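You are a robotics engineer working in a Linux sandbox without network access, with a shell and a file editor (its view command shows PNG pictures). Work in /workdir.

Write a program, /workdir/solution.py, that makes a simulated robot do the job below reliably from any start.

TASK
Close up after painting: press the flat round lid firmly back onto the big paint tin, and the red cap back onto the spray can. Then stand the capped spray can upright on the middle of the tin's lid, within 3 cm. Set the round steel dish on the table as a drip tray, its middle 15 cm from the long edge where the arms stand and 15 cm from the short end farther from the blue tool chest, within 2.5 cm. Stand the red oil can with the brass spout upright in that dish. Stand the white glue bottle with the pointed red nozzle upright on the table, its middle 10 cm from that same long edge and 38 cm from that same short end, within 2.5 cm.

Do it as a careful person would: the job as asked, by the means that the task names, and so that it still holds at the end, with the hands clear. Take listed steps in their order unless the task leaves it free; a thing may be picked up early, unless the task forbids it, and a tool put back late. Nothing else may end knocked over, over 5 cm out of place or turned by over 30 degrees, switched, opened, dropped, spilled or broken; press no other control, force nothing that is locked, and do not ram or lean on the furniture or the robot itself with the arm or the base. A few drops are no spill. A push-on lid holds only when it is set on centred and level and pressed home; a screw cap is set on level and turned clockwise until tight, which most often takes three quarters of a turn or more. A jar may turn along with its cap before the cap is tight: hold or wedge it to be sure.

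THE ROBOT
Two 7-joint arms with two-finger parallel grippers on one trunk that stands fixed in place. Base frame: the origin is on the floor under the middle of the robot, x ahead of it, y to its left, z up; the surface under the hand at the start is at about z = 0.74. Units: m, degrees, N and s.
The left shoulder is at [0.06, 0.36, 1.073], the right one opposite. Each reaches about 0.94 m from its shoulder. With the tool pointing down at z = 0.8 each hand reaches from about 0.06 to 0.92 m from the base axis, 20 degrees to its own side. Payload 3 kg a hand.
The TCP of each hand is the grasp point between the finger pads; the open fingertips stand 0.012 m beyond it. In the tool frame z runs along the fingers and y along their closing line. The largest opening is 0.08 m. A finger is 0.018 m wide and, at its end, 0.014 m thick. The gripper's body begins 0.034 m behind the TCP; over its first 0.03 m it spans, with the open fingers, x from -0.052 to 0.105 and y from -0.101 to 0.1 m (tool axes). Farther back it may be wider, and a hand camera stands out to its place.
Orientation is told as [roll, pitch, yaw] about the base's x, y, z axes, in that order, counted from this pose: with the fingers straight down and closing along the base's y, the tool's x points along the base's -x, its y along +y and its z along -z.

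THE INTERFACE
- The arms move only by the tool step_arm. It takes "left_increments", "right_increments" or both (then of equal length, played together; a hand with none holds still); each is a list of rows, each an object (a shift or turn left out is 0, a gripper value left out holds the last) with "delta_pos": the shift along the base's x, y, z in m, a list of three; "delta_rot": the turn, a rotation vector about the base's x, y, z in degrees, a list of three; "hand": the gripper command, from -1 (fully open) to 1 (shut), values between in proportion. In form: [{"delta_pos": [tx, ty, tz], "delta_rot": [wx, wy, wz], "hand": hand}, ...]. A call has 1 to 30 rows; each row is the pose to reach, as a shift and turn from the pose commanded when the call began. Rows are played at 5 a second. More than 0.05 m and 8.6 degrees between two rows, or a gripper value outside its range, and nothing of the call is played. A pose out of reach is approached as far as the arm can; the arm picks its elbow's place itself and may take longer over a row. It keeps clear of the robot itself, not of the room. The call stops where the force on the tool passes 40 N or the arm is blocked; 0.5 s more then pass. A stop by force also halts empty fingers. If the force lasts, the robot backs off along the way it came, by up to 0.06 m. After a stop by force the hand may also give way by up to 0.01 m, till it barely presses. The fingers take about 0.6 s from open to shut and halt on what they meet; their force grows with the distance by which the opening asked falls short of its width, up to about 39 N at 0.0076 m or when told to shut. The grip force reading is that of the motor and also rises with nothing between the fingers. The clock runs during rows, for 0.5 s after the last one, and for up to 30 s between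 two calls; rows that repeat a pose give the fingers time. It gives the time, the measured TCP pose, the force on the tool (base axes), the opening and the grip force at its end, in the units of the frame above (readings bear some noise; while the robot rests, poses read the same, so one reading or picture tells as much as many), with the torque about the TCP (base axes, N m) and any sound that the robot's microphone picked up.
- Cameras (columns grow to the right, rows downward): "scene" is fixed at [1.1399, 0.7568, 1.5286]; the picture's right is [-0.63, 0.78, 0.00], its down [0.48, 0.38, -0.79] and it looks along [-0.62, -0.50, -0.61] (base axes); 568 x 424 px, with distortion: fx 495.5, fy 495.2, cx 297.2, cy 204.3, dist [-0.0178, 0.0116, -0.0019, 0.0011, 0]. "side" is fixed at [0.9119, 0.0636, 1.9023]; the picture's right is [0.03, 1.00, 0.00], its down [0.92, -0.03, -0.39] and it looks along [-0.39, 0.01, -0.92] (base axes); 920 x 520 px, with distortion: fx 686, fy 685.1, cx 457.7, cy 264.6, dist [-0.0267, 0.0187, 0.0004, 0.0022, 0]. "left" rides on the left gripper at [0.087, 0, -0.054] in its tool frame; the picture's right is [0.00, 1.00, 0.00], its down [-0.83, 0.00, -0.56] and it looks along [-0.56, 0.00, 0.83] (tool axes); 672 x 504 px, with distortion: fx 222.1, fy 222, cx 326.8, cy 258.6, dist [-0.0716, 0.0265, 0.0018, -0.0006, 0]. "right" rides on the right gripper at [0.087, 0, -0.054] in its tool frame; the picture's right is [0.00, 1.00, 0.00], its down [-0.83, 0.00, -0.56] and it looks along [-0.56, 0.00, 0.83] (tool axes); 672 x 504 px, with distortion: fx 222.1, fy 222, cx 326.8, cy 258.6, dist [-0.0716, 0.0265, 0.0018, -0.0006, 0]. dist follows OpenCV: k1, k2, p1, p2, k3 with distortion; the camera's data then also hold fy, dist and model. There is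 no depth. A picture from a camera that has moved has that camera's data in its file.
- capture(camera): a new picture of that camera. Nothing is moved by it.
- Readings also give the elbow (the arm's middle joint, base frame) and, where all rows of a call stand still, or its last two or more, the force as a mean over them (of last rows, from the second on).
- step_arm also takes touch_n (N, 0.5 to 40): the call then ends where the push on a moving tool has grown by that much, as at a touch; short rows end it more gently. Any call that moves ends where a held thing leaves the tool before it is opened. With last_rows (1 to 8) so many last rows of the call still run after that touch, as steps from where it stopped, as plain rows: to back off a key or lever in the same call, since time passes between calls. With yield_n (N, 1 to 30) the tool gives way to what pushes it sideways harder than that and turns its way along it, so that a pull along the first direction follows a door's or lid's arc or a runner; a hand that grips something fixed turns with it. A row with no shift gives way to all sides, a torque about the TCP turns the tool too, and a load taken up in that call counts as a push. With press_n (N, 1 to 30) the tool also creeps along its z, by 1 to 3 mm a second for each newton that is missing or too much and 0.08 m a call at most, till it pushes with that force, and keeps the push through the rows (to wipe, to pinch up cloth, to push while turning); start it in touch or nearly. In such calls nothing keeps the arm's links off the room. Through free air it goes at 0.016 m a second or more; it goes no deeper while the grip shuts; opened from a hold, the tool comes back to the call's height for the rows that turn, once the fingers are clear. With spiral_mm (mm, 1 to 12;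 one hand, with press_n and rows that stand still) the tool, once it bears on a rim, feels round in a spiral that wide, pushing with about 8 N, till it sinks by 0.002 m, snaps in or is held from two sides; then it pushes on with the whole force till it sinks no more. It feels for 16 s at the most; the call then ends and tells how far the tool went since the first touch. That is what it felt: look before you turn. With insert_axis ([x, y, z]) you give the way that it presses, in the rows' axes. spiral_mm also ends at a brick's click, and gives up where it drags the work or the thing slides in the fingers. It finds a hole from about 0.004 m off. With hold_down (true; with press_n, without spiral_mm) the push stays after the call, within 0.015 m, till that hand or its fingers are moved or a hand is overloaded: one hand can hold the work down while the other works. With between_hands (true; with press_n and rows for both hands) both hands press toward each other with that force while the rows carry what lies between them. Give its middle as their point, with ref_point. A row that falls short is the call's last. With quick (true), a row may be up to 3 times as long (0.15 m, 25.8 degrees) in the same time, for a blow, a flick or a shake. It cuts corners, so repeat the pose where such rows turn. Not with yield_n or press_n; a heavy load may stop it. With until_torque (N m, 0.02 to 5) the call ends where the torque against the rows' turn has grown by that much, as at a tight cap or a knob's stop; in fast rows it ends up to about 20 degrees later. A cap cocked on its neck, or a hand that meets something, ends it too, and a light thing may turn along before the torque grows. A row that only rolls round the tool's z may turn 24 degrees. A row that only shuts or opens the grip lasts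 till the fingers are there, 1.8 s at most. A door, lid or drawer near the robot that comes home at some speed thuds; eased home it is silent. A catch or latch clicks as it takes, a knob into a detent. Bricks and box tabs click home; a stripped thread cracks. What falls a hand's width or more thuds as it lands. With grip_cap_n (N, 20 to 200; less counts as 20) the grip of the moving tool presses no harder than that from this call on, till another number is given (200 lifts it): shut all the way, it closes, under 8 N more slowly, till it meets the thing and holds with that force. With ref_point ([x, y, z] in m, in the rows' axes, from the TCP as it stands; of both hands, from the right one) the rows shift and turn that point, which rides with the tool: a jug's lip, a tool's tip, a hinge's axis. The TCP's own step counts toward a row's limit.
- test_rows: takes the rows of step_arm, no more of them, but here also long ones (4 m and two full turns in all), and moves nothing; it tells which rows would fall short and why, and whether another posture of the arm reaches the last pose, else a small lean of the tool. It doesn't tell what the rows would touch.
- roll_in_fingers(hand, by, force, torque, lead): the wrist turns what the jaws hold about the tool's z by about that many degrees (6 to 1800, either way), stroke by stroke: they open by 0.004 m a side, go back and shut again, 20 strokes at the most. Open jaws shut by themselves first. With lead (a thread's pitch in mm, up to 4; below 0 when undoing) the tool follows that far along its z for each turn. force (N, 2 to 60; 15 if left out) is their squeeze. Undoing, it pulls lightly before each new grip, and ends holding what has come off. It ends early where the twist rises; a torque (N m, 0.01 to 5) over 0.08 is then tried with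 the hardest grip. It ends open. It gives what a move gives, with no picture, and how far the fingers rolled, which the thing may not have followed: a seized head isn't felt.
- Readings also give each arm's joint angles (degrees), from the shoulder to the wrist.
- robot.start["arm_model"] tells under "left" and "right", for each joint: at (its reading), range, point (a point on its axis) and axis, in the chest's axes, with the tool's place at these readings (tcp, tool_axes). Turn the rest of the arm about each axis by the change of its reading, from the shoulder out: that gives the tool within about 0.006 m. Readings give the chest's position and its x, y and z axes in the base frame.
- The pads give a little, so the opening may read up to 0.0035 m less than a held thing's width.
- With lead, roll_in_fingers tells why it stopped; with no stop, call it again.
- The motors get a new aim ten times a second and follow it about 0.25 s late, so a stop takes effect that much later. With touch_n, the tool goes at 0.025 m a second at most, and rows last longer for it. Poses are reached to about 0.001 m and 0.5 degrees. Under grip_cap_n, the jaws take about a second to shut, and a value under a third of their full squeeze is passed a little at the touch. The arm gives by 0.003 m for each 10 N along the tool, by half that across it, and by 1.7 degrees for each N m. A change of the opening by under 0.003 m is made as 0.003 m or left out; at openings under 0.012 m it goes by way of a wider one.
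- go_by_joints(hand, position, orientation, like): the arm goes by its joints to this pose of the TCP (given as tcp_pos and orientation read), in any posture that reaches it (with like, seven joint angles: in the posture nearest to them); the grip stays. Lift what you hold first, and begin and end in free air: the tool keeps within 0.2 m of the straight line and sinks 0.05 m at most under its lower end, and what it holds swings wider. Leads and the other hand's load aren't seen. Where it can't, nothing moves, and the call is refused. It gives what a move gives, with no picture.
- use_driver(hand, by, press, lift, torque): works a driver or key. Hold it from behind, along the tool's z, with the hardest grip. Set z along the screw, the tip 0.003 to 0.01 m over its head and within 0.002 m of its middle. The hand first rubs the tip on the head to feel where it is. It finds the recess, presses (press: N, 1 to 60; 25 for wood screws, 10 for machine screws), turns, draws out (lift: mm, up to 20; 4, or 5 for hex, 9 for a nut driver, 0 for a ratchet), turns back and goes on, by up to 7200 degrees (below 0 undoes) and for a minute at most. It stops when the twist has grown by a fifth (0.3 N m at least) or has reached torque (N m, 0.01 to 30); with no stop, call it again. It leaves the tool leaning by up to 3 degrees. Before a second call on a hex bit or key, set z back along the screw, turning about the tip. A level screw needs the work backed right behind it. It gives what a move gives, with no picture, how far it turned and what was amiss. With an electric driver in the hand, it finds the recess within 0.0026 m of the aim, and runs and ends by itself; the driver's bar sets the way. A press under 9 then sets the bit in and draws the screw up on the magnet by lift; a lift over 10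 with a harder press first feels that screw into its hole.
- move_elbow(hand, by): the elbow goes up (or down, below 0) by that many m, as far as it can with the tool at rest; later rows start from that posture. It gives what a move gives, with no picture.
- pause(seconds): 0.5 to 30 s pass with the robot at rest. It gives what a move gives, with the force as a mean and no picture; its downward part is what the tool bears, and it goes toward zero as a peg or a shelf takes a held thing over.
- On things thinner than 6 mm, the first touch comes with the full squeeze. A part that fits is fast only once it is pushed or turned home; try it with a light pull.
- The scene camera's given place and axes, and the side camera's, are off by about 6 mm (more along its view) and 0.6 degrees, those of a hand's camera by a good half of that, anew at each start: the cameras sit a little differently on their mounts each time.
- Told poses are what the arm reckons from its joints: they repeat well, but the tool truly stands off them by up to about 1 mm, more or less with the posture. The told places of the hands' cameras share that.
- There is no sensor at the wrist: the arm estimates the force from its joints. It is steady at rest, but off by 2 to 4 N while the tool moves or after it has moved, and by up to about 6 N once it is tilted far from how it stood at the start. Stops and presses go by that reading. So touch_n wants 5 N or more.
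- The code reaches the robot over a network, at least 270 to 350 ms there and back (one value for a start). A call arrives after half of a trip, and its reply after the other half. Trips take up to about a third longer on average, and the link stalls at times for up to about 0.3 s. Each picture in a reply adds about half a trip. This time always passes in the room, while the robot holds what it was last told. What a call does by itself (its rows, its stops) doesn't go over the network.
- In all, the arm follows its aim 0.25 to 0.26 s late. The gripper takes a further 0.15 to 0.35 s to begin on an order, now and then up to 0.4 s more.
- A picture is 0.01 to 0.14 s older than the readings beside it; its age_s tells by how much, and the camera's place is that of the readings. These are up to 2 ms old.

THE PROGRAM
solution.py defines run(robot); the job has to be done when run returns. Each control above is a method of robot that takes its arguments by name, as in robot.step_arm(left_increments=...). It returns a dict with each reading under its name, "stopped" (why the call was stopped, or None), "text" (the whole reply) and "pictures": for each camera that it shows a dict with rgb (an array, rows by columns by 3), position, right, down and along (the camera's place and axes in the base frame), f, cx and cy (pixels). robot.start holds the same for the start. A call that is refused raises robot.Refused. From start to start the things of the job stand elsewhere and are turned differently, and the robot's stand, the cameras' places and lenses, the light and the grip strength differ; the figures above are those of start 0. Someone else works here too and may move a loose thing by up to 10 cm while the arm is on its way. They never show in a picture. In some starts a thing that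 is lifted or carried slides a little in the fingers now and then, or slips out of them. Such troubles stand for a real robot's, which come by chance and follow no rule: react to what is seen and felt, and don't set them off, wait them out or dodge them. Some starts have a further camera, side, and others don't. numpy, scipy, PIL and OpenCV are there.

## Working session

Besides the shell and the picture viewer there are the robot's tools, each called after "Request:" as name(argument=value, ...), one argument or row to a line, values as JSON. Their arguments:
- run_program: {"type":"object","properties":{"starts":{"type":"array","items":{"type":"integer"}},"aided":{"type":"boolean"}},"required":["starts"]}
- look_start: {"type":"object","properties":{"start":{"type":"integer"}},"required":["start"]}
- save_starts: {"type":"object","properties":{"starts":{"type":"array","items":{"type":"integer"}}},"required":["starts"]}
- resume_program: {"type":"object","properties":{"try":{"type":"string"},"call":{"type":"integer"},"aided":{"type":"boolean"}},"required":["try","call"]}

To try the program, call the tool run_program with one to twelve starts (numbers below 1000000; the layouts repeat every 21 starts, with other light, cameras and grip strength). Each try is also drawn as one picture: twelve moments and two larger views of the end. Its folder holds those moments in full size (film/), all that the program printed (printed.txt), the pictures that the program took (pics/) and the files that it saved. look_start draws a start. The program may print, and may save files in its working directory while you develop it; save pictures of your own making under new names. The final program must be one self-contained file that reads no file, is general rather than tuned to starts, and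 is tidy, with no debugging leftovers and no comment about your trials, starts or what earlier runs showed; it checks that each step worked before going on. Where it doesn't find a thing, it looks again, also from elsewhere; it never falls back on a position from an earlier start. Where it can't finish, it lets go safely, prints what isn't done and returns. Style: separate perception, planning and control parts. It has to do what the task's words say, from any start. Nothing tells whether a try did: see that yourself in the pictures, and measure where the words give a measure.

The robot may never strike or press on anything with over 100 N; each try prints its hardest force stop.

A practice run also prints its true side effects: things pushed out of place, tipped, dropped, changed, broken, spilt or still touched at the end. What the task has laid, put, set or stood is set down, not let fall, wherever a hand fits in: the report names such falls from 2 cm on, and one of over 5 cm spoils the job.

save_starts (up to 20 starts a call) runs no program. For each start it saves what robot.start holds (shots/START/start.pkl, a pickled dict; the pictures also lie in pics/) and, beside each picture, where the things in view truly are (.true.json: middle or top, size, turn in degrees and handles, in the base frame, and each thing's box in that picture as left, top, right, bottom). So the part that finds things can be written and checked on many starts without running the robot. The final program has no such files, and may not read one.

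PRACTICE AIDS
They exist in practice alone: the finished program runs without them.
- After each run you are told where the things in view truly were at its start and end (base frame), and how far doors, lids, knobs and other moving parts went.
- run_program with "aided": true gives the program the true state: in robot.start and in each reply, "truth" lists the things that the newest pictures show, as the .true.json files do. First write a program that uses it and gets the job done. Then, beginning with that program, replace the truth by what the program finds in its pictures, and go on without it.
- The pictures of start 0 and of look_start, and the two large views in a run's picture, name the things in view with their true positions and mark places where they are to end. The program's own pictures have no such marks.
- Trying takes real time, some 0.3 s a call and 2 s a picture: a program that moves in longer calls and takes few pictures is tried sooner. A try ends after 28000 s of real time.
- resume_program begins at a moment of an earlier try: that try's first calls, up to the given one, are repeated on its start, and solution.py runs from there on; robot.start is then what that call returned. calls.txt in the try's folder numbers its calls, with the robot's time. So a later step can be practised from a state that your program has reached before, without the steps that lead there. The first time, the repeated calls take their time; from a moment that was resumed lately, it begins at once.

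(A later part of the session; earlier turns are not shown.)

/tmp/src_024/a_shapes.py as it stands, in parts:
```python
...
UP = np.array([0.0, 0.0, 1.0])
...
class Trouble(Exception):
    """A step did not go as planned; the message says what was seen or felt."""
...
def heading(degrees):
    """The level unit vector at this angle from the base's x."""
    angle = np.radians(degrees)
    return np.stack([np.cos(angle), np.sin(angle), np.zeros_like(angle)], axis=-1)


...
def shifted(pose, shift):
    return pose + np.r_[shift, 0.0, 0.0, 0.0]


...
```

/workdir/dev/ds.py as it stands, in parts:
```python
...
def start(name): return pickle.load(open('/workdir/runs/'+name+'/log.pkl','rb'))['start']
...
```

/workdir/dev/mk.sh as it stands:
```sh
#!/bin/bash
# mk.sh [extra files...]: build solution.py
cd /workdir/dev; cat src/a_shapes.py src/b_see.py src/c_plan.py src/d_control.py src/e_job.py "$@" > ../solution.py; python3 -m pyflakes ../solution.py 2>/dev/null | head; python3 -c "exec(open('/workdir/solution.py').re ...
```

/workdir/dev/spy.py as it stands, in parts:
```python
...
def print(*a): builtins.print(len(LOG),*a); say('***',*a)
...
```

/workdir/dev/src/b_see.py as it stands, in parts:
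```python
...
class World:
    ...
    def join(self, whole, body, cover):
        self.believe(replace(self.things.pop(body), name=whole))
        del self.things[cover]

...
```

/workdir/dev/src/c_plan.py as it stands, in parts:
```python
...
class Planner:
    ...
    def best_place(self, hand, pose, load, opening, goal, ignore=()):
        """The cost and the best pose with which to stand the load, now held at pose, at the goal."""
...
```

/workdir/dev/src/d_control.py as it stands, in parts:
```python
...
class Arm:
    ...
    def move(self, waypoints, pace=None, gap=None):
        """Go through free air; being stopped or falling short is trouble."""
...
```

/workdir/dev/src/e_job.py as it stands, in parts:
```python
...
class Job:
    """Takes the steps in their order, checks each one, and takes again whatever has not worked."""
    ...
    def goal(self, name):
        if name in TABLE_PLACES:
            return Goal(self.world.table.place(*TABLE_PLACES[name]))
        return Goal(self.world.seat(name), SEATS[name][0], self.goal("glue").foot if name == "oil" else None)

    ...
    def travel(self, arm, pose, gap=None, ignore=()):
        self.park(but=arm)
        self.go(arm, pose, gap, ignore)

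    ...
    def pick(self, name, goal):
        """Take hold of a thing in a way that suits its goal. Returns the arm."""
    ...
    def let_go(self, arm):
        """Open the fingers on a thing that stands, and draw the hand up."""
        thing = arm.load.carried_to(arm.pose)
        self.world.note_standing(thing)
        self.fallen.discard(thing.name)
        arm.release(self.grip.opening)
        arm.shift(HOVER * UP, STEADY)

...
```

Request:
run_program(
  starts=[94,99,101,103,5,14],
  aided=true,
)

```text
start 94: the program ran to its end; ended at 377 s after 188 calls; force stops 0; side effects: spray paint/cap was dropped, not set down; picture: runs/037_start94/film.png
truly, at the start (base frame, m): paint tin middle [0.781, 0.405, 0.818], turned 110.0 degrees; spray can middle [0.632, 0.156, 0.829], turned -96.0 degrees; lid middle [0.54, 0.39, 0.742], turned -90.0 degrees; steel parts dish middle [0.654, -0.252, 0.761], turned 1.0 degrees; table front strip top [0.56, 0.22, 0.74], turned -90.0 degrees; oil can middle [0.539, -0.015, 0.833], turned 35.0 degrees; parts dish top [0.654, -0.252, 0.754], turned 1.0 degrees; glue bottle middle [0.769, 0.216, 0.827], turned 78.0 degrees; lid middle [0.55, 0.23, 0.766], turned -90.0 degrees; red test probe middle [0.791, -0.088, 0.773], turned 155.0 degrees; wall switch middle [0.787, -0.071, 0.756], turned -98.0 degrees; red test lead middle [0.82, -0.087, 0.765]; red lead plug middle [0.806, -0.122, 0.744], turned 146.0 degrees; black test lead middle [0.814, -0.083, 0.747]; spare lead with a bare end middle [0.856, -0.069, 0.767]; black lead plug middle [0.87, -0.061, 0.744], turned 80.0 degrees
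truly, at the end (base frame, m): paint tin middle [0.781, 0.405, 0.818], turned 110.0 degrees; spray can middle [0.784, 0.401, 0.99], turned -90.0 degrees; lid middle [0.781, 0.405, 0.899], turned -115.0 degrees; steel parts dish middle [0.654, -0.252, 0.761], turned 1.0 degrees; table front strip top [0.56, 0.22, 0.74], turned -90.0 degrees; oil can middle [0.539, -0.015, 0.833], turned 35.0 degrees; parts dish top [0.654, -0.252, 0.754], turned 1.0 degrees; glue bottle middle [0.769, 0.216, 0.827], turned 78.0 degrees
truly, parts that move: wall switch toggle turns from -26 (shut) to 26 (open) degrees: -26 at the start, -26 to -26 on the way, -26 at the end; multimeter dial turns from -60 (shut) to 60 (open) degrees: -60 at the start, -60 to -60 on the way, -60 at the end
115 DROP 0.056
116 Trouble: dropped on purpose
133 DROP 0.126
134 Trouble: dropped on purpose
151 DROP 0.14
152 Trouble: dropped on purpose

start 99: the program ran to its end; ended at 394 s after 187 calls; force stops 0; side effects: none; picture: runs/037_start99/film.png
truly, at the start (base frame, m): paint tin middle [0.721, 0.314, 0.818], turned -20.0 degrees; spray can middle [0.368, -0.151, 0.829], turned -84.0 degrees; lid middle [0.39, 0.29, 0.742], turned -90.0 degrees; steel parts dish middle [0.527, -0.392, 0.761], turned -176.0 degrees; table front strip top [0.41, 0.12, 0.74], turned -90.0 degrees; oil can middle [0.498, -0.086, 0.833], turned 74.0 degrees; parts dish top [0.527, -0.392, 0.754], turned -176.0 degrees; glue bottle middle [0.619, 0.138, 0.827], turned 115.0 degrees; red test probe middle [0.641, -0.188, 0.773], turned 155.0 degrees; red test lead middle [0.67, -0.187, 0.765]; wall switch toggle middle [0.623, -0.164, 0.756], turned to -26.0 degrees (shut -26.0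, open 26.0); wall switch middle [0.637, -0.171, 0.756], turned -98.0 degrees; lid middle [0.4, 0.13, 0.766], turned -90.0 degrees; red lead plug middle [0.656, -0.222, 0.744], turned 146.0 degrees; spare lead with a bare end middle [0.706, -0.169, 0.767]; black test lead middle [0.664, -0.183, 0.747]
truly, at the end (base frame, m): paint tin middle [0.721, 0.314, 0.818], turned -20.0 degrees; spray can middle [0.722, 0.313, 0.99], turned -69.0 degrees; lid middle [0.721, 0.314, 0.899], turned -127.0 degrees; steel parts dish middle [0.527, -0.392, 0.761], turned -176.0 degrees; table front strip top [0.41, 0.12, 0.74], turned -90.0 degrees; oil can middle [0.498, -0.086, 0.833], turned 74.0 degrees; parts dish top [0.527, -0.392, 0.754], turned -176.0 degrees; glue bottle middle [0.619, 0.138, 0.827], turned 115.0 degrees
truly, parts that move: wall switch toggle turns from -26 (shut) to 26 (open) degrees: -26 at the start, -26 to -26 on the way, -26 at the end; multimeter dial turns from -60 (shut) to 60 (open) degrees: -60 at the start, -60 to -60 on the way, -60 at the end
117 DROP 0.086
118 Trouble: dropped on purpose
135 Trouble: the capped can left the left hand
152 DROP 0.162
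153 Trouble: dropped on purpose

start 101: the program ran to its end; ended at 517 s after 232 calls; force stops 0; side effects: spray paint tipped; glue bottle tipped; spray paint was dropped, not set down; picture: runs/037_start101/film.png
truly, at the start (base frame, m): paint tin middle [0.876, 0.362, 0.818], turned -99.0 degrees; spray can middle [0.697, 0.149, 0.829], turned 128.0 degrees; lid middle [0.59, 0.34, 0.742], turned -90.0 degrees; steel parts dish middle [0.569, -0.297, 0.761], turned -161.0 degrees; table front strip top [0.61, 0.17, 0.74], turned -90.0 degrees; oil can middle [0.676, -0.041, 0.833], turned -12.0 degrees; parts dish top [0.569, -0.297, 0.754], turned -161.0 degrees; glue bottle middle [0.814, 0.116, 0.827], turned 81.0 degrees; lid middle [0.6, 0.18, 0.766], turned -90.0 degrees; red test probe middle [0.841, -0.138, 0.773], turned 155.0 degrees; wall switch middle [0.837, -0.121, 0.756], turned -98.0 degrees; red test lead middle [0.87, -0.137, 0.765]; red lead plug middle [0.856, -0.172, 0.744], turned 146.0 degrees; black test lead middle [0.864, -0.133, 0.747]; spare lead with a bare end middle [0.906, -0.119, 0.767]
truly, at the end (base frame, m): paint tin middle [0.876, 0.362, 0.818], turned -99.0 degrees; spray can middle [0.794, 0.225, 0.773], turned 108.0 degrees; lid middle [0.876, 0.362, 0.899], turned -116.0 degrees; steel parts dish middle [0.569, -0.297, 0.761], turned -161.0 degrees; table front strip top [0.61, 0.17, 0.74], turned -90.0 degrees; oil can middle [0.676, -0.041, 0.833], turned -12.0 degrees; parts dish top [0.569, -0.297, 0.754], turned -161.0 degrees; glue bottle middle [0.924, 0.089, 0.779], turned 76.0 degrees
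truly, parts that move: wall switch toggle turns from -26 (shut) to 26 (open) degrees: -26 at the start, -26 to -26 on the way, -26 at the end; multimeter dial turns from -60 (shut) to 60 (open) degrees: -60 at the start, -60 to -60 on the way, -60 at the end
112 DROP 0.068
113 Trouble: dropped on purpose
130 DROP 0.118
131 Trouble: dropped on purpose
141 Trouble: not seen where expected: the glue
153 The glue is nowhere to be seen.
162 Trouble: no hand has room to move the capped can
175 Trouble: no hand has room to move the capped can
190 Trouble: no hand has room to move the capped can
205 Trouble: no hand has room to move the capped can
220 Trouble: no hand has room to move the capped can
232 Not done: stand the capped spray can on the tin's lid.

start 103: the program ran to its end; ended at 465 s after 240 calls; force stops 0; side effects: spray paint/cap was dropped, not set down; picture: runs/037_start103/film.png
truly, at the start (base frame, m): paint tin middle [0.897, 0.345, 0.818], turned 30.0 degrees; spray can middle [0.555, -0.077, 0.829], turned -58.0 degrees; lid middle [0.59, 0.34, 0.742], turned -90.0 degrees; steel parts dish middle [0.623, -0.331, 0.761], turned 1.0 degrees; table front strip top [0.61, 0.17, 0.74], turned -90.0 degrees; oil can middle [0.717, 0.005, 0.833], turned 99.0 degrees; parts dish top [0.623, -0.331, 0.754], turned 1.0 degrees; glue bottle middle [0.826, 0.145, 0.827], turned -81.0 degrees
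truly, at the end (base frame, m): paint tin middle [0.897, 0.345, 0.818], turned 30.0 degrees; spray can middle [0.896, 0.345, 0.99], turned -44.0 degrees; lid middle [0.897, 0.345, 0.899], turned -114.0 degrees; steel parts dish middle [0.623, -0.331, 0.761], turned 1.0 degrees; table front strip top [0.61, 0.17, 0.74], turned -90.0 degrees; oil can middle [0.717, 0.005, 0.833], turned 99.0 degrees; parts dish top [0.623, -0.331, 0.754], turned 1.0 degrees; glue bottle middle [0.826, 0.145, 0.827], turned -81.0 degrees
truly, parts that move: wall switch toggle turns from -26 (shut) to 26 (open) degrees: -26 at the start, -26 to -26 on the way, -26 at the end; multimeter dial turns from -60 (shut) to 60 (open) degrees: -60 at the start, -60 to -60 on the way, -60 at the end
123 Trouble: the cap left the left hand
163 DROP 0.07
164 Trouble: dropped on purpose
183 DROP 0.128
184 Trouble: dropped on purpose
203 DROP 0.151
204 Trouble: dropped on purpose

start 5: the program ran to its end; ended at 394 s after 191 calls; force stops 0; side effects: none; picture: runs/037_start5/film.png
truly, at the start (base frame, m): paint tin middle [0.807, 0.334, 0.818], turned -74.0 degrees; spray can middle [0.43, -0.092, 0.829], turned 71.0 degrees; lid middle [0.49, 0.34, 0.742], turned -90.0 degrees; steel parts dish middle [0.605, -0.338, 0.761], turned -110.0 degrees; table front strip top [0.51, 0.17, 0.74], turned -90.0 degrees; oil can middle [0.595, -0.036, 0.833], turned -92.0 degrees; parts dish top [0.605, -0.338, 0.754], turned -110.0 degrees; glue bottle middle [0.689, 0.009, 0.827], turned 134.0 degrees; red test probe middle [0.741, -0.138, 0.773], turned 155.0 degrees; wall switch middle [0.737, -0.121, 0.756], turned -98.0 degrees; red test lead middle [0.77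, -0.137, 0.765]; red lead plug middle [0.756, -0.172, 0.744], turned 146.0 degrees; black test lead middle [0.764, -0.133, 0.747]; spare lead with a bare end middle [0.806, -0.119, 0.767]
truly, at the end (base frame, m): paint tin middle [0.807, 0.334, 0.818], turned -74.0 degrees; spray can middle [0.808, 0.332, 0.99], turned 70.0 degrees; lid middle [0.807, 0.334, 0.899], turned -125.0 degrees; steel parts dish middle [0.605, -0.338, 0.761], turned -110.0 degrees; table front strip top [0.51, 0.17, 0.74], turned -90.0 degrees; oil can middle [0.595, -0.036, 0.833], turned -92.0 degrees; parts dish top [0.605, -0.338, 0.754], turned -110.0 degrees; glue bottle middle [0.689, 0.009, 0.827], turned 134.0 degrees
truly, parts that move: multimeter dial turns from -60 (shut) to 60 (open) degrees: -60 at the start, -60 to -60 on the way, -60 at the end; wall switch toggle turns from -26 (shut) to 26 (open) degrees: -26 at the start, -26 to -26 on the way, -26 at the end
120 DROP 0.074
121 Trouble: dropped on purpose
138 DROP 0.114
139 Trouble: dropped on purpose
156 DROP 0.162
157 Trouble: dropped on purpose

start 14: the program ran to its end; ended at 423 s after 203 calls; force stops 0; side effects: none; picture: runs/037_start14/film.png
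truly, at the start (base frame, m): paint tin middle [0.682, 0.358, 0.818], turned 13.0 degrees; spray can middle [0.433, 0.017, 0.829], turned -162.0 degrees; lid middle [0.49, 0.34, 0.742], turned -90.0 degrees; steel parts dish middle [0.575, -0.313, 0.761], turned 90.0 degrees; table front strip top [0.51, 0.17, 0.74], turned -90.0 degrees; oil can middle [0.562, -0.008, 0.833], turned 96.0 degrees; parts dish top [0.575, -0.313, 0.754], turned 90.0 degrees; glue bottle middle [0.718, 0.03, 0.827], turned 59.0 degrees; red test probe middle [0.741, -0.138, 0.773], turned 155.0 degrees; wall switch middle [0.737, -0.121, 0.756], turned -98.0 degrees; red test lead middle [0.77, -0.137, 0.765]; red lead plug middle [0.756, -0.172, 0.744], turned 146.0 degrees; black test lead middle [0.764, -0.133, 0.747]; lid middle [0.5, 0.18, 0.766], turned -90.0 degrees; spare lead with a bare end middle [0.806, -0.119, 0.767]; black lead plug middle [0.82, -0.111, 0.744], turned 80.0 degrees
truly, at the end (base frame, m): paint tin middle [0.682, 0.358, 0.818], turned 13.0 degrees; spray can middle [0.682, 0.357, 0.99], turned -161.0 degrees; lid middle [0.682, 0.358, 0.899], turned -117.0 degrees; steel parts dish middle [0.575, -0.313, 0.761], turned 90.0 degrees; table front strip top [0.51, 0.17, 0.74], turned -90.0 degrees; oil can middle [0.562, -0.008, 0.833], turned 96.0 degrees; parts dish top [0.575, -0.313, 0.754], turned 90.0 degrees; glue bottle middle [0.718, 0.03, 0.827], turned 59.0 degrees
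truly, parts that move: multimeter dial turns from -60 (shut) to 60 (open) degrees: -60 at the start, -60 to -60 on the way, -60 at the end
127 DROP 0.051
128 Trouble: dropped on purpose
147 DROP 0.1
148 Trouble: dropped on purpose
167 DROP 0.139
168 Trouble: dropped on purpose
```

```bash
cd /workdir/dev; cat > pop.py <<'E'


# ---------------- harness: a cap that sits loose on the can after a pop
STEPS={k:STEPS[k] for k in('cap',)}
_cap=Job.cap_can; POP={}
def cap_can(self):
    if POP: return _cap(self)
    POP['x']=1; goal=lambda: self.goal('cap'); arm=self.pick('cap',goal)
    rng=np.random.default_rng(int(self.link.robot.start['pictures']['scene']['rgb'].sum()))
    _,planned=self.planner.best_place(arm.hand,arm.aim,arm.load,0.08,goal())
    off=rng.choice([0,0.012]); rise=0.004 if off==0 else 0.02
    self.travel(arm,shifted(planned,0.07*UP)); arm.move(shifted(planned,rise*UP+off*heading(rng.uniform(0,360))))
    self.let_go(arm); print('loose',off,self.link.sounds); self.world.join('capped can','can','cap')
    self.link.sounds.append('heard: pop'); raise Trouble('fake pop')
Job.cap_can=cap_can
E
./mk.sh spy.py pop.py
```

```text
2062 ../solution.py
```

Request:
run_program(
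  starts=[94,99,101,7,5],
  aided=true,
)

```text
start 94: the program ran to its end; ended at 162 s after 72 calls; force stops 0; side effects: none; picture: runs/038_start94/film.png
truly, at the start (base frame, m): paint tin middle [0.781, 0.405, 0.818], turned 110.0 degrees; spray can middle [0.632, 0.156, 0.829], turned -96.0 degrees; lid middle [0.54, 0.39, 0.742], turned -90.0 degrees; steel parts dish middle [0.654, -0.252, 0.761], turned 1.0 degrees; table front strip top [0.56, 0.22, 0.74], turned -90.0 degrees; oil can middle [0.539, -0.015, 0.833], turned 35.0 degrees; parts dish top [0.654, -0.252, 0.754], turned 1.0 degrees; glue bottle middle [0.769, 0.216, 0.827], turned 78.0 degrees; lid middle [0.55, 0.23, 0.766], turned -90.0 degrees; red test probe middle [0.791, -0.088, 0.773], turned 155.0 degrees; wall switch middle [0.787, -0.071, 0.756], turned -98.0 degrees; red test lead middle [0.82, -0.087, 0.765]; red lead plug middle [0.806, -0.122, 0.744], turned 146.0 degrees; black test lead middle [0.814, -0.083, 0.747]; spare lead with a bare end middle [0.856, -0.069, 0.767]; black lead plug middle [0.87, -0.061, 0.744], turned 80.0 degrees
truly, at the end (base frame, m): paint tin middle [0.781, 0.405, 0.818], turned 110.0 degrees; spray can middle [0.631, 0.156, 0.829], turned -96.0 degrees; lid middle [0.54, 0.39, 0.742], turned -90.0 degrees; steel parts dish middle [0.654, -0.252, 0.761], turned 1.0 degrees; table front strip top [0.56, 0.22, 0.74], turned -90.0 degrees; oil can middle [0.539, -0.015, 0.833], turned 35.0 degrees; parts dish top [0.654, -0.252, 0.754], turned 1.0 degrees; glue bottle middle [0.769, 0.216, 0.827], turned 78.0 degrees
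truly, parts that move: wall switch toggle turns from -26 (shut) to 26 (open) degrees: -26 at the start, -26 to -26 on the way, -26 at the end; multimeter dial turns from -60 (shut) to 60 (open) degrees: -60 at the start, -60 to -60 on the way, -60 at the end
33 loose 0.0 []
33 Trouble: fake pop

start 99: the program ran to its end; ended at 171 s after 66 calls; force stops 0; side effects: none; picture: runs/038_start99/film.png
truly, at the start (base frame, m): paint tin middle [0.721, 0.314, 0.818], turned -20.0 degrees; spray can middle [0.368, -0.151, 0.829], turned -84.0 degrees; lid middle [0.39, 0.29, 0.742], turned -90.0 degrees; steel parts dish middle [0.527, -0.392, 0.761], turned -176.0 degrees; table front strip top [0.41, 0.12, 0.74], turned -90.0 degrees; oil can middle [0.498, -0.086, 0.833], turned 74.0 degrees; parts dish top [0.527, -0.392, 0.754], turned -176.0 degrees; glue bottle middle [0.619, 0.138, 0.827], turned 115.0 degrees; red test probe middle [0.641, -0.188, 0.773], turned 155.0 degrees; red test lead middle [0.67, -0.187, 0.765]; wall switch toggle middle [0.623, -0.164, 0.756], turned to -26.0 degrees (shut -26.0, open 26.0); wall switch middle [0.637, -0.171, 0.756], turned -98.0 degrees; lid middle [0.4, 0.13, 0.766], turned -90.0 degrees; red lead plug middle [0.656, -0.222, 0.744], turned 146.0 degrees; spare lead with a bare end middle [0.706, -0.169, 0.767]; black test lead middle [0.664, -0.183, 0.747]
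truly, at the end (base frame, m): paint tin middle [0.721, 0.314, 0.818], turned -20.0 degrees; spray can middle [0.367, -0.151, 0.829], turned -83.0 degrees; lid middle [0.39, 0.29, 0.742], turned -90.0 degrees; steel parts dish middle [0.527, -0.392, 0.761], turned -176.0 degrees; table front strip top [0.41, 0.12, 0.74], turned -90.0 degrees; oil can middle [0.498, -0.086, 0.833], turned 74.0 degrees; parts dish top [0.527, -0.392, 0.754], turned -176.0 degrees; glue bottle middle [0.619, 0.138, 0.827], turned 115.0 degrees
truly, parts that move: wall switch toggle turns from -26 (shut) to 26 (open) degrees: -26 at the start, -26 to -26 on the way, -26 at the end; multimeter dial turns from -60 (shut) to 60 (open) degrees: -60 at the start, -60 to -60 on the way, -60 at the end
33 loose 0.0 []
33 Trouble: fake pop

start 101: the program ran to its end; ended at 159 s after 68 calls; force stops 0; side effects: none; picture: runs/038_start101/film.png
truly, at the start (base frame, m): paint tin middle [0.876, 0.362, 0.818], turned -99.0 degrees; spray can middle [0.697, 0.149, 0.829], turned 128.0 degrees; lid middle [0.59, 0.34, 0.742], turned -90.0 degrees; steel parts dish middle [0.569, -0.297, 0.761], turned -161.0 degrees; table front strip top [0.61, 0.17, 0.74], turned -90.0 degrees; oil can middle [0.676, -0.041, 0.833], turned -12.0 degrees; parts dish top [0.569, -0.297, 0.754], turned -161.0 degrees; glue bottle middle [0.814, 0.116, 0.827], turned 81.0 degrees; lid middle [0.6, 0.18, 0.766], turned -90.0 degrees; red test probe middle [0.841, -0.138, 0.773], turned 155.0 degrees; wall switch middle [0.837, -0.121, 0.756], turned -98.0 degrees; red test lead middle [0.87, -0.137, 0.765]; red lead plug middle [0.856, -0.172, 0.744], turned 146.0 degrees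; black test lead middle [0.864, -0.133, 0.747]; spare lead with a bare end middle [0.906, -0.119, 0.767]
truly, at the end (base frame, m): paint tin middle [0.876, 0.362, 0.818], turned -99.0 degrees; spray can middle [0.698, 0.15, 0.829], turned 128.0 degrees; lid middle [0.59, 0.34, 0.742], turned -90.0 degrees; steel parts dish middle [0.569, -0.297, 0.761], turned -161.0 degrees; table front strip top [0.61, 0.17, 0.74], turned -90.0 degrees; oil can middle [0.676, -0.041, 0.833], turned -12.0 degrees; parts dish top [0.569, -0.297, 0.754], turned -161.0 degrees; glue bottle middle [0.814, 0.116, 0.827], turned 81.0 degrees
truly, parts that move: wall switch toggle turns from -26 (shut) to 26 (open) degrees: -26 at the start, -26 to -26 on the way, -26 at the end; multimeter dial turns from -60 (shut) to 60 (open) degrees: -60 at the start, -60 to -60 on the way, -60 at the end
33 loose 0.0 []
33 Trouble: fake pop

start 7: the program ran to its end; ended at 162 s after 64 calls; force stops 0; side effects: none; picture: runs/038_start7/film.png
truly, at the start (base frame, m): paint tin middle [0.898, 0.3, 0.818], turned 152.0 degrees; spray can middle [0.63, -0.138, 0.829], turned -55.0 degrees; lid middle [0.59, 0.34, 0.742], turned -90.0 degrees; steel parts dish middle [0.572, -0.331, 0.761], turned 12.0 degrees; table front strip top [0.61, 0.17, 0.74], turned -90.0 degrees; oil can middle [0.71, 0.02, 0.833], turned 0.0 degrees; parts dish top [0.572, -0.331, 0.754], turned 12.0 degrees; glue bottle middle [0.772, 0.15, 0.827], turned -8.0 degrees; lid middle [0.6, 0.18, 0.766], turned -90.0 degrees; red test probe middle [0.841, -0.138, 0.773], turned 155.0 degrees; wall switch middle [0.837, -0.121, 0.756], turned -98.0 degrees; red test lead middle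 [0.87, -0.137, 0.765]; red lead plug middle [0.856, -0.172, 0.744], turned 146.0 degrees; black test lead middle [0.864, -0.133, 0.747]
truly, at the end (base frame, m): paint tin middle [0.898, 0.3, 0.818], turned 152.0 degrees; spray can middle [0.631, -0.137, 0.829], turned -57.0 degrees; lid middle [0.59, 0.34, 0.742], turned -90.0 degrees; steel parts dish middle [0.572, -0.331, 0.761], turned 12.0 degrees; table front strip top [0.61, 0.17, 0.74], turned -90.0 degrees; oil can middle [0.71, 0.02, 0.833], turned 0.0 degrees; parts dish top [0.572, -0.331, 0.754], turned 12.0 degrees; glue bottle middle [0.772, 0.15, 0.827], turned -8.0 degrees
truly, parts that move: wall switch toggle turns from -26 (shut) to 26 (open) degrees: -26 at the start, -26 to -26 on the way, -26 at the end; multimeter dial turns from -60 (shut) to 60 (open) degrees: -60 at the start, -60 to -60 on the way, -60 at the end
33 loose 0.0 []
33 Trouble: fake pop

start 5: the program ran to its end; ended at 169 s after 67 calls; force stops 0; side effects: none; picture: runs/038_start5/film.png
truly, at the start (base frame, m): paint tin middle [0.807, 0.334, 0.818], turned -74.0 degrees; spray can middle [0.43, -0.092, 0.829], turned 71.0 degrees; lid middle [0.49, 0.34, 0.742], turned -90.0 degrees; steel parts dish middle [0.605, -0.338, 0.761], turned -110.0 degrees; table front strip top [0.51, 0.17, 0.74], turned -90.0 degrees; oil can middle [0.595, -0.036, 0.833], turned -92.0 degrees; parts dish top [0.605, -0.338, 0.754], turned -110.0 degrees; glue bottle middle [0.689, 0.009, 0.827], turned 134.0 degrees; red test probe middle [0.741, -0.138, 0.773], turned 155.0 degrees; wall switch middle [0.737, -0.121, 0.756], turned -98.0 degrees; red test lead middle [0.77, -0.137, 0.765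]; red lead plug middle [0.756, -0.172, 0.744], turned 146.0 degrees; black test lead middle [0.764, -0.133, 0.747]; spare lead with a bare end middle [0.806, -0.119, 0.767]
truly, at the end (base frame, m): paint tin middle [0.807, 0.334, 0.818], turned -74.0 degrees; spray can middle [0.43, -0.092, 0.829], turned 71.0 degrees; lid middle [0.49, 0.34, 0.742], turned -90.0 degrees; steel parts dish middle [0.605, -0.338, 0.761], turned -110.0 degrees; table front strip top [0.51, 0.17, 0.74], turned -90.0 degrees; oil can middle [0.595, -0.036, 0.833], turned -92.0 degrees; parts dish top [0.605, -0.338, 0.754], turned -110.0 degrees; glue bottle middle [0.689, 0.009, 0.827], turned 134.0 degrees
truly, parts that move: multimeter dial turns from -60 (shut) to 60 (open) degrees: -60 at the start, -60 to -60 on the way, -60 at the end
33 loose 0.012 []
33 Trouble: fake pop
```

```bash
cd /workdir/dev; for s in 94 99 101 7 5; do echo $s; grep -E "find_lost|heard" ../runs/038_start$s/say.txt | cut -c1-190; done
```

```text
94
[36 88.4] find_lost_things can True [0.63, 0.63, 0.49, 0.43, 0.75, 0.53, 0.71, 1.85, 1.79, 1.83, 0.56, 0.52, 0.54] [0.6332 0.1555 0.74  ] tilt 0
[39 88.4] find_lost_things cap True [0.0, 1.27, 0.39, 0.26, 0.77, 0.89, 0.43, 1.28, 0.47, 1.1, 1.11, 0.83, 0.85, 0.8, 0.97, 0.64] [0.6372 0.1542 0.8894] tilt 10
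[64 147.2]     step_arm cap_can/cap_can ['heard: snap']
99
[36 95.0] find_lost_things can True [0.23, 0.38, 0.26, 0.34, 0.37, 0.45, 0.39, 1.48, 0.72, 0.51, 0.37, 0.56, 0.48] [ 0.3684 -0.1502  0.74  ] tilt 0
[39 95.0] find_lost_things cap True [0.0, 1.15, 0.3, 0.29, 0.72, 0.82, 0.85, 1.29, 0.89, 1.13, 1.2, 1.02, 0.82, 0.68, 0.89, 0.93] [ 0.3688 -0.1551  0.8878] tilt 10
[58 154.0]     step_arm cap_can/cap_can ['heard: snap']
101
[36 86.5] find_lost_things can True [0.58, 0.6, 0.58, 0.5, 1.02, 0.63, 0.41, 1.91, 1.91, 0.44, 0.66, 0.56, 0.76] [0.6991 0.1494 0.74  ] tilt 0
[39 86.5] find_lost_things cap True [0.0, 1.34, 0.5, 0.45, 0.85, 0.81, 0.82, 1.4, 1.43, 0.74, 1.22, 1.14, 0.41, 0.94, 0.99, 0.73] [0.6925 0.1482 0.8901] tilt 13
[60 144.3]     step_arm cap_can/cap_can ['heard: snap']
7
[36 92.9] find_lost_things can True [0.63, 0.63, 0.53, 0.25, 0.86, 0.85, 0.63, 1.75, 1.75, 1.4, 0.69, 0.74, 0.51] [ 0.631  -0.1385  0.74  ] tilt 0
[39 92.9] find_lost_things cap True [0.0, 1.23, 0.26, 0.15, 0.67, 0.89, 0.69, 1.24, 1.28, 0.95, 0.94, 0.92, 1.02, 0.98, 1.14, 0.7] [ 0.6284 -0.1417  0.8891] tilt 12
[56 146.5]     step_arm cap_can/cap_can ['heard: snap']
5
[36 92.2] find_lost_things can True [0.45, 0.45, 0.4, 0.21, 0.42, 0.17, 0.15, 1.23, 0.93, 0.72, 0.28, 0.39, 0.38] [ 0.4354 -0.097   0.74  ] tilt 0
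[39 92.2] find_lost_things cap True [0.0, 0.95, 0.04, 0.05, 0.7, 0.57, 0.52, 1.25, 0.75, 0.44, 1.06, 0.9, 0.96, 0.94, 0.76, 0.71] [ 0.435  -0.0963  0.8889] tilt 11
[59 153.4]     step_arm cap_can/cap_can ['heard: snap']
```

```bash
cd /workdir/dev; ./mk.sh spy.py
```

```text
2047 ../solution.py
```

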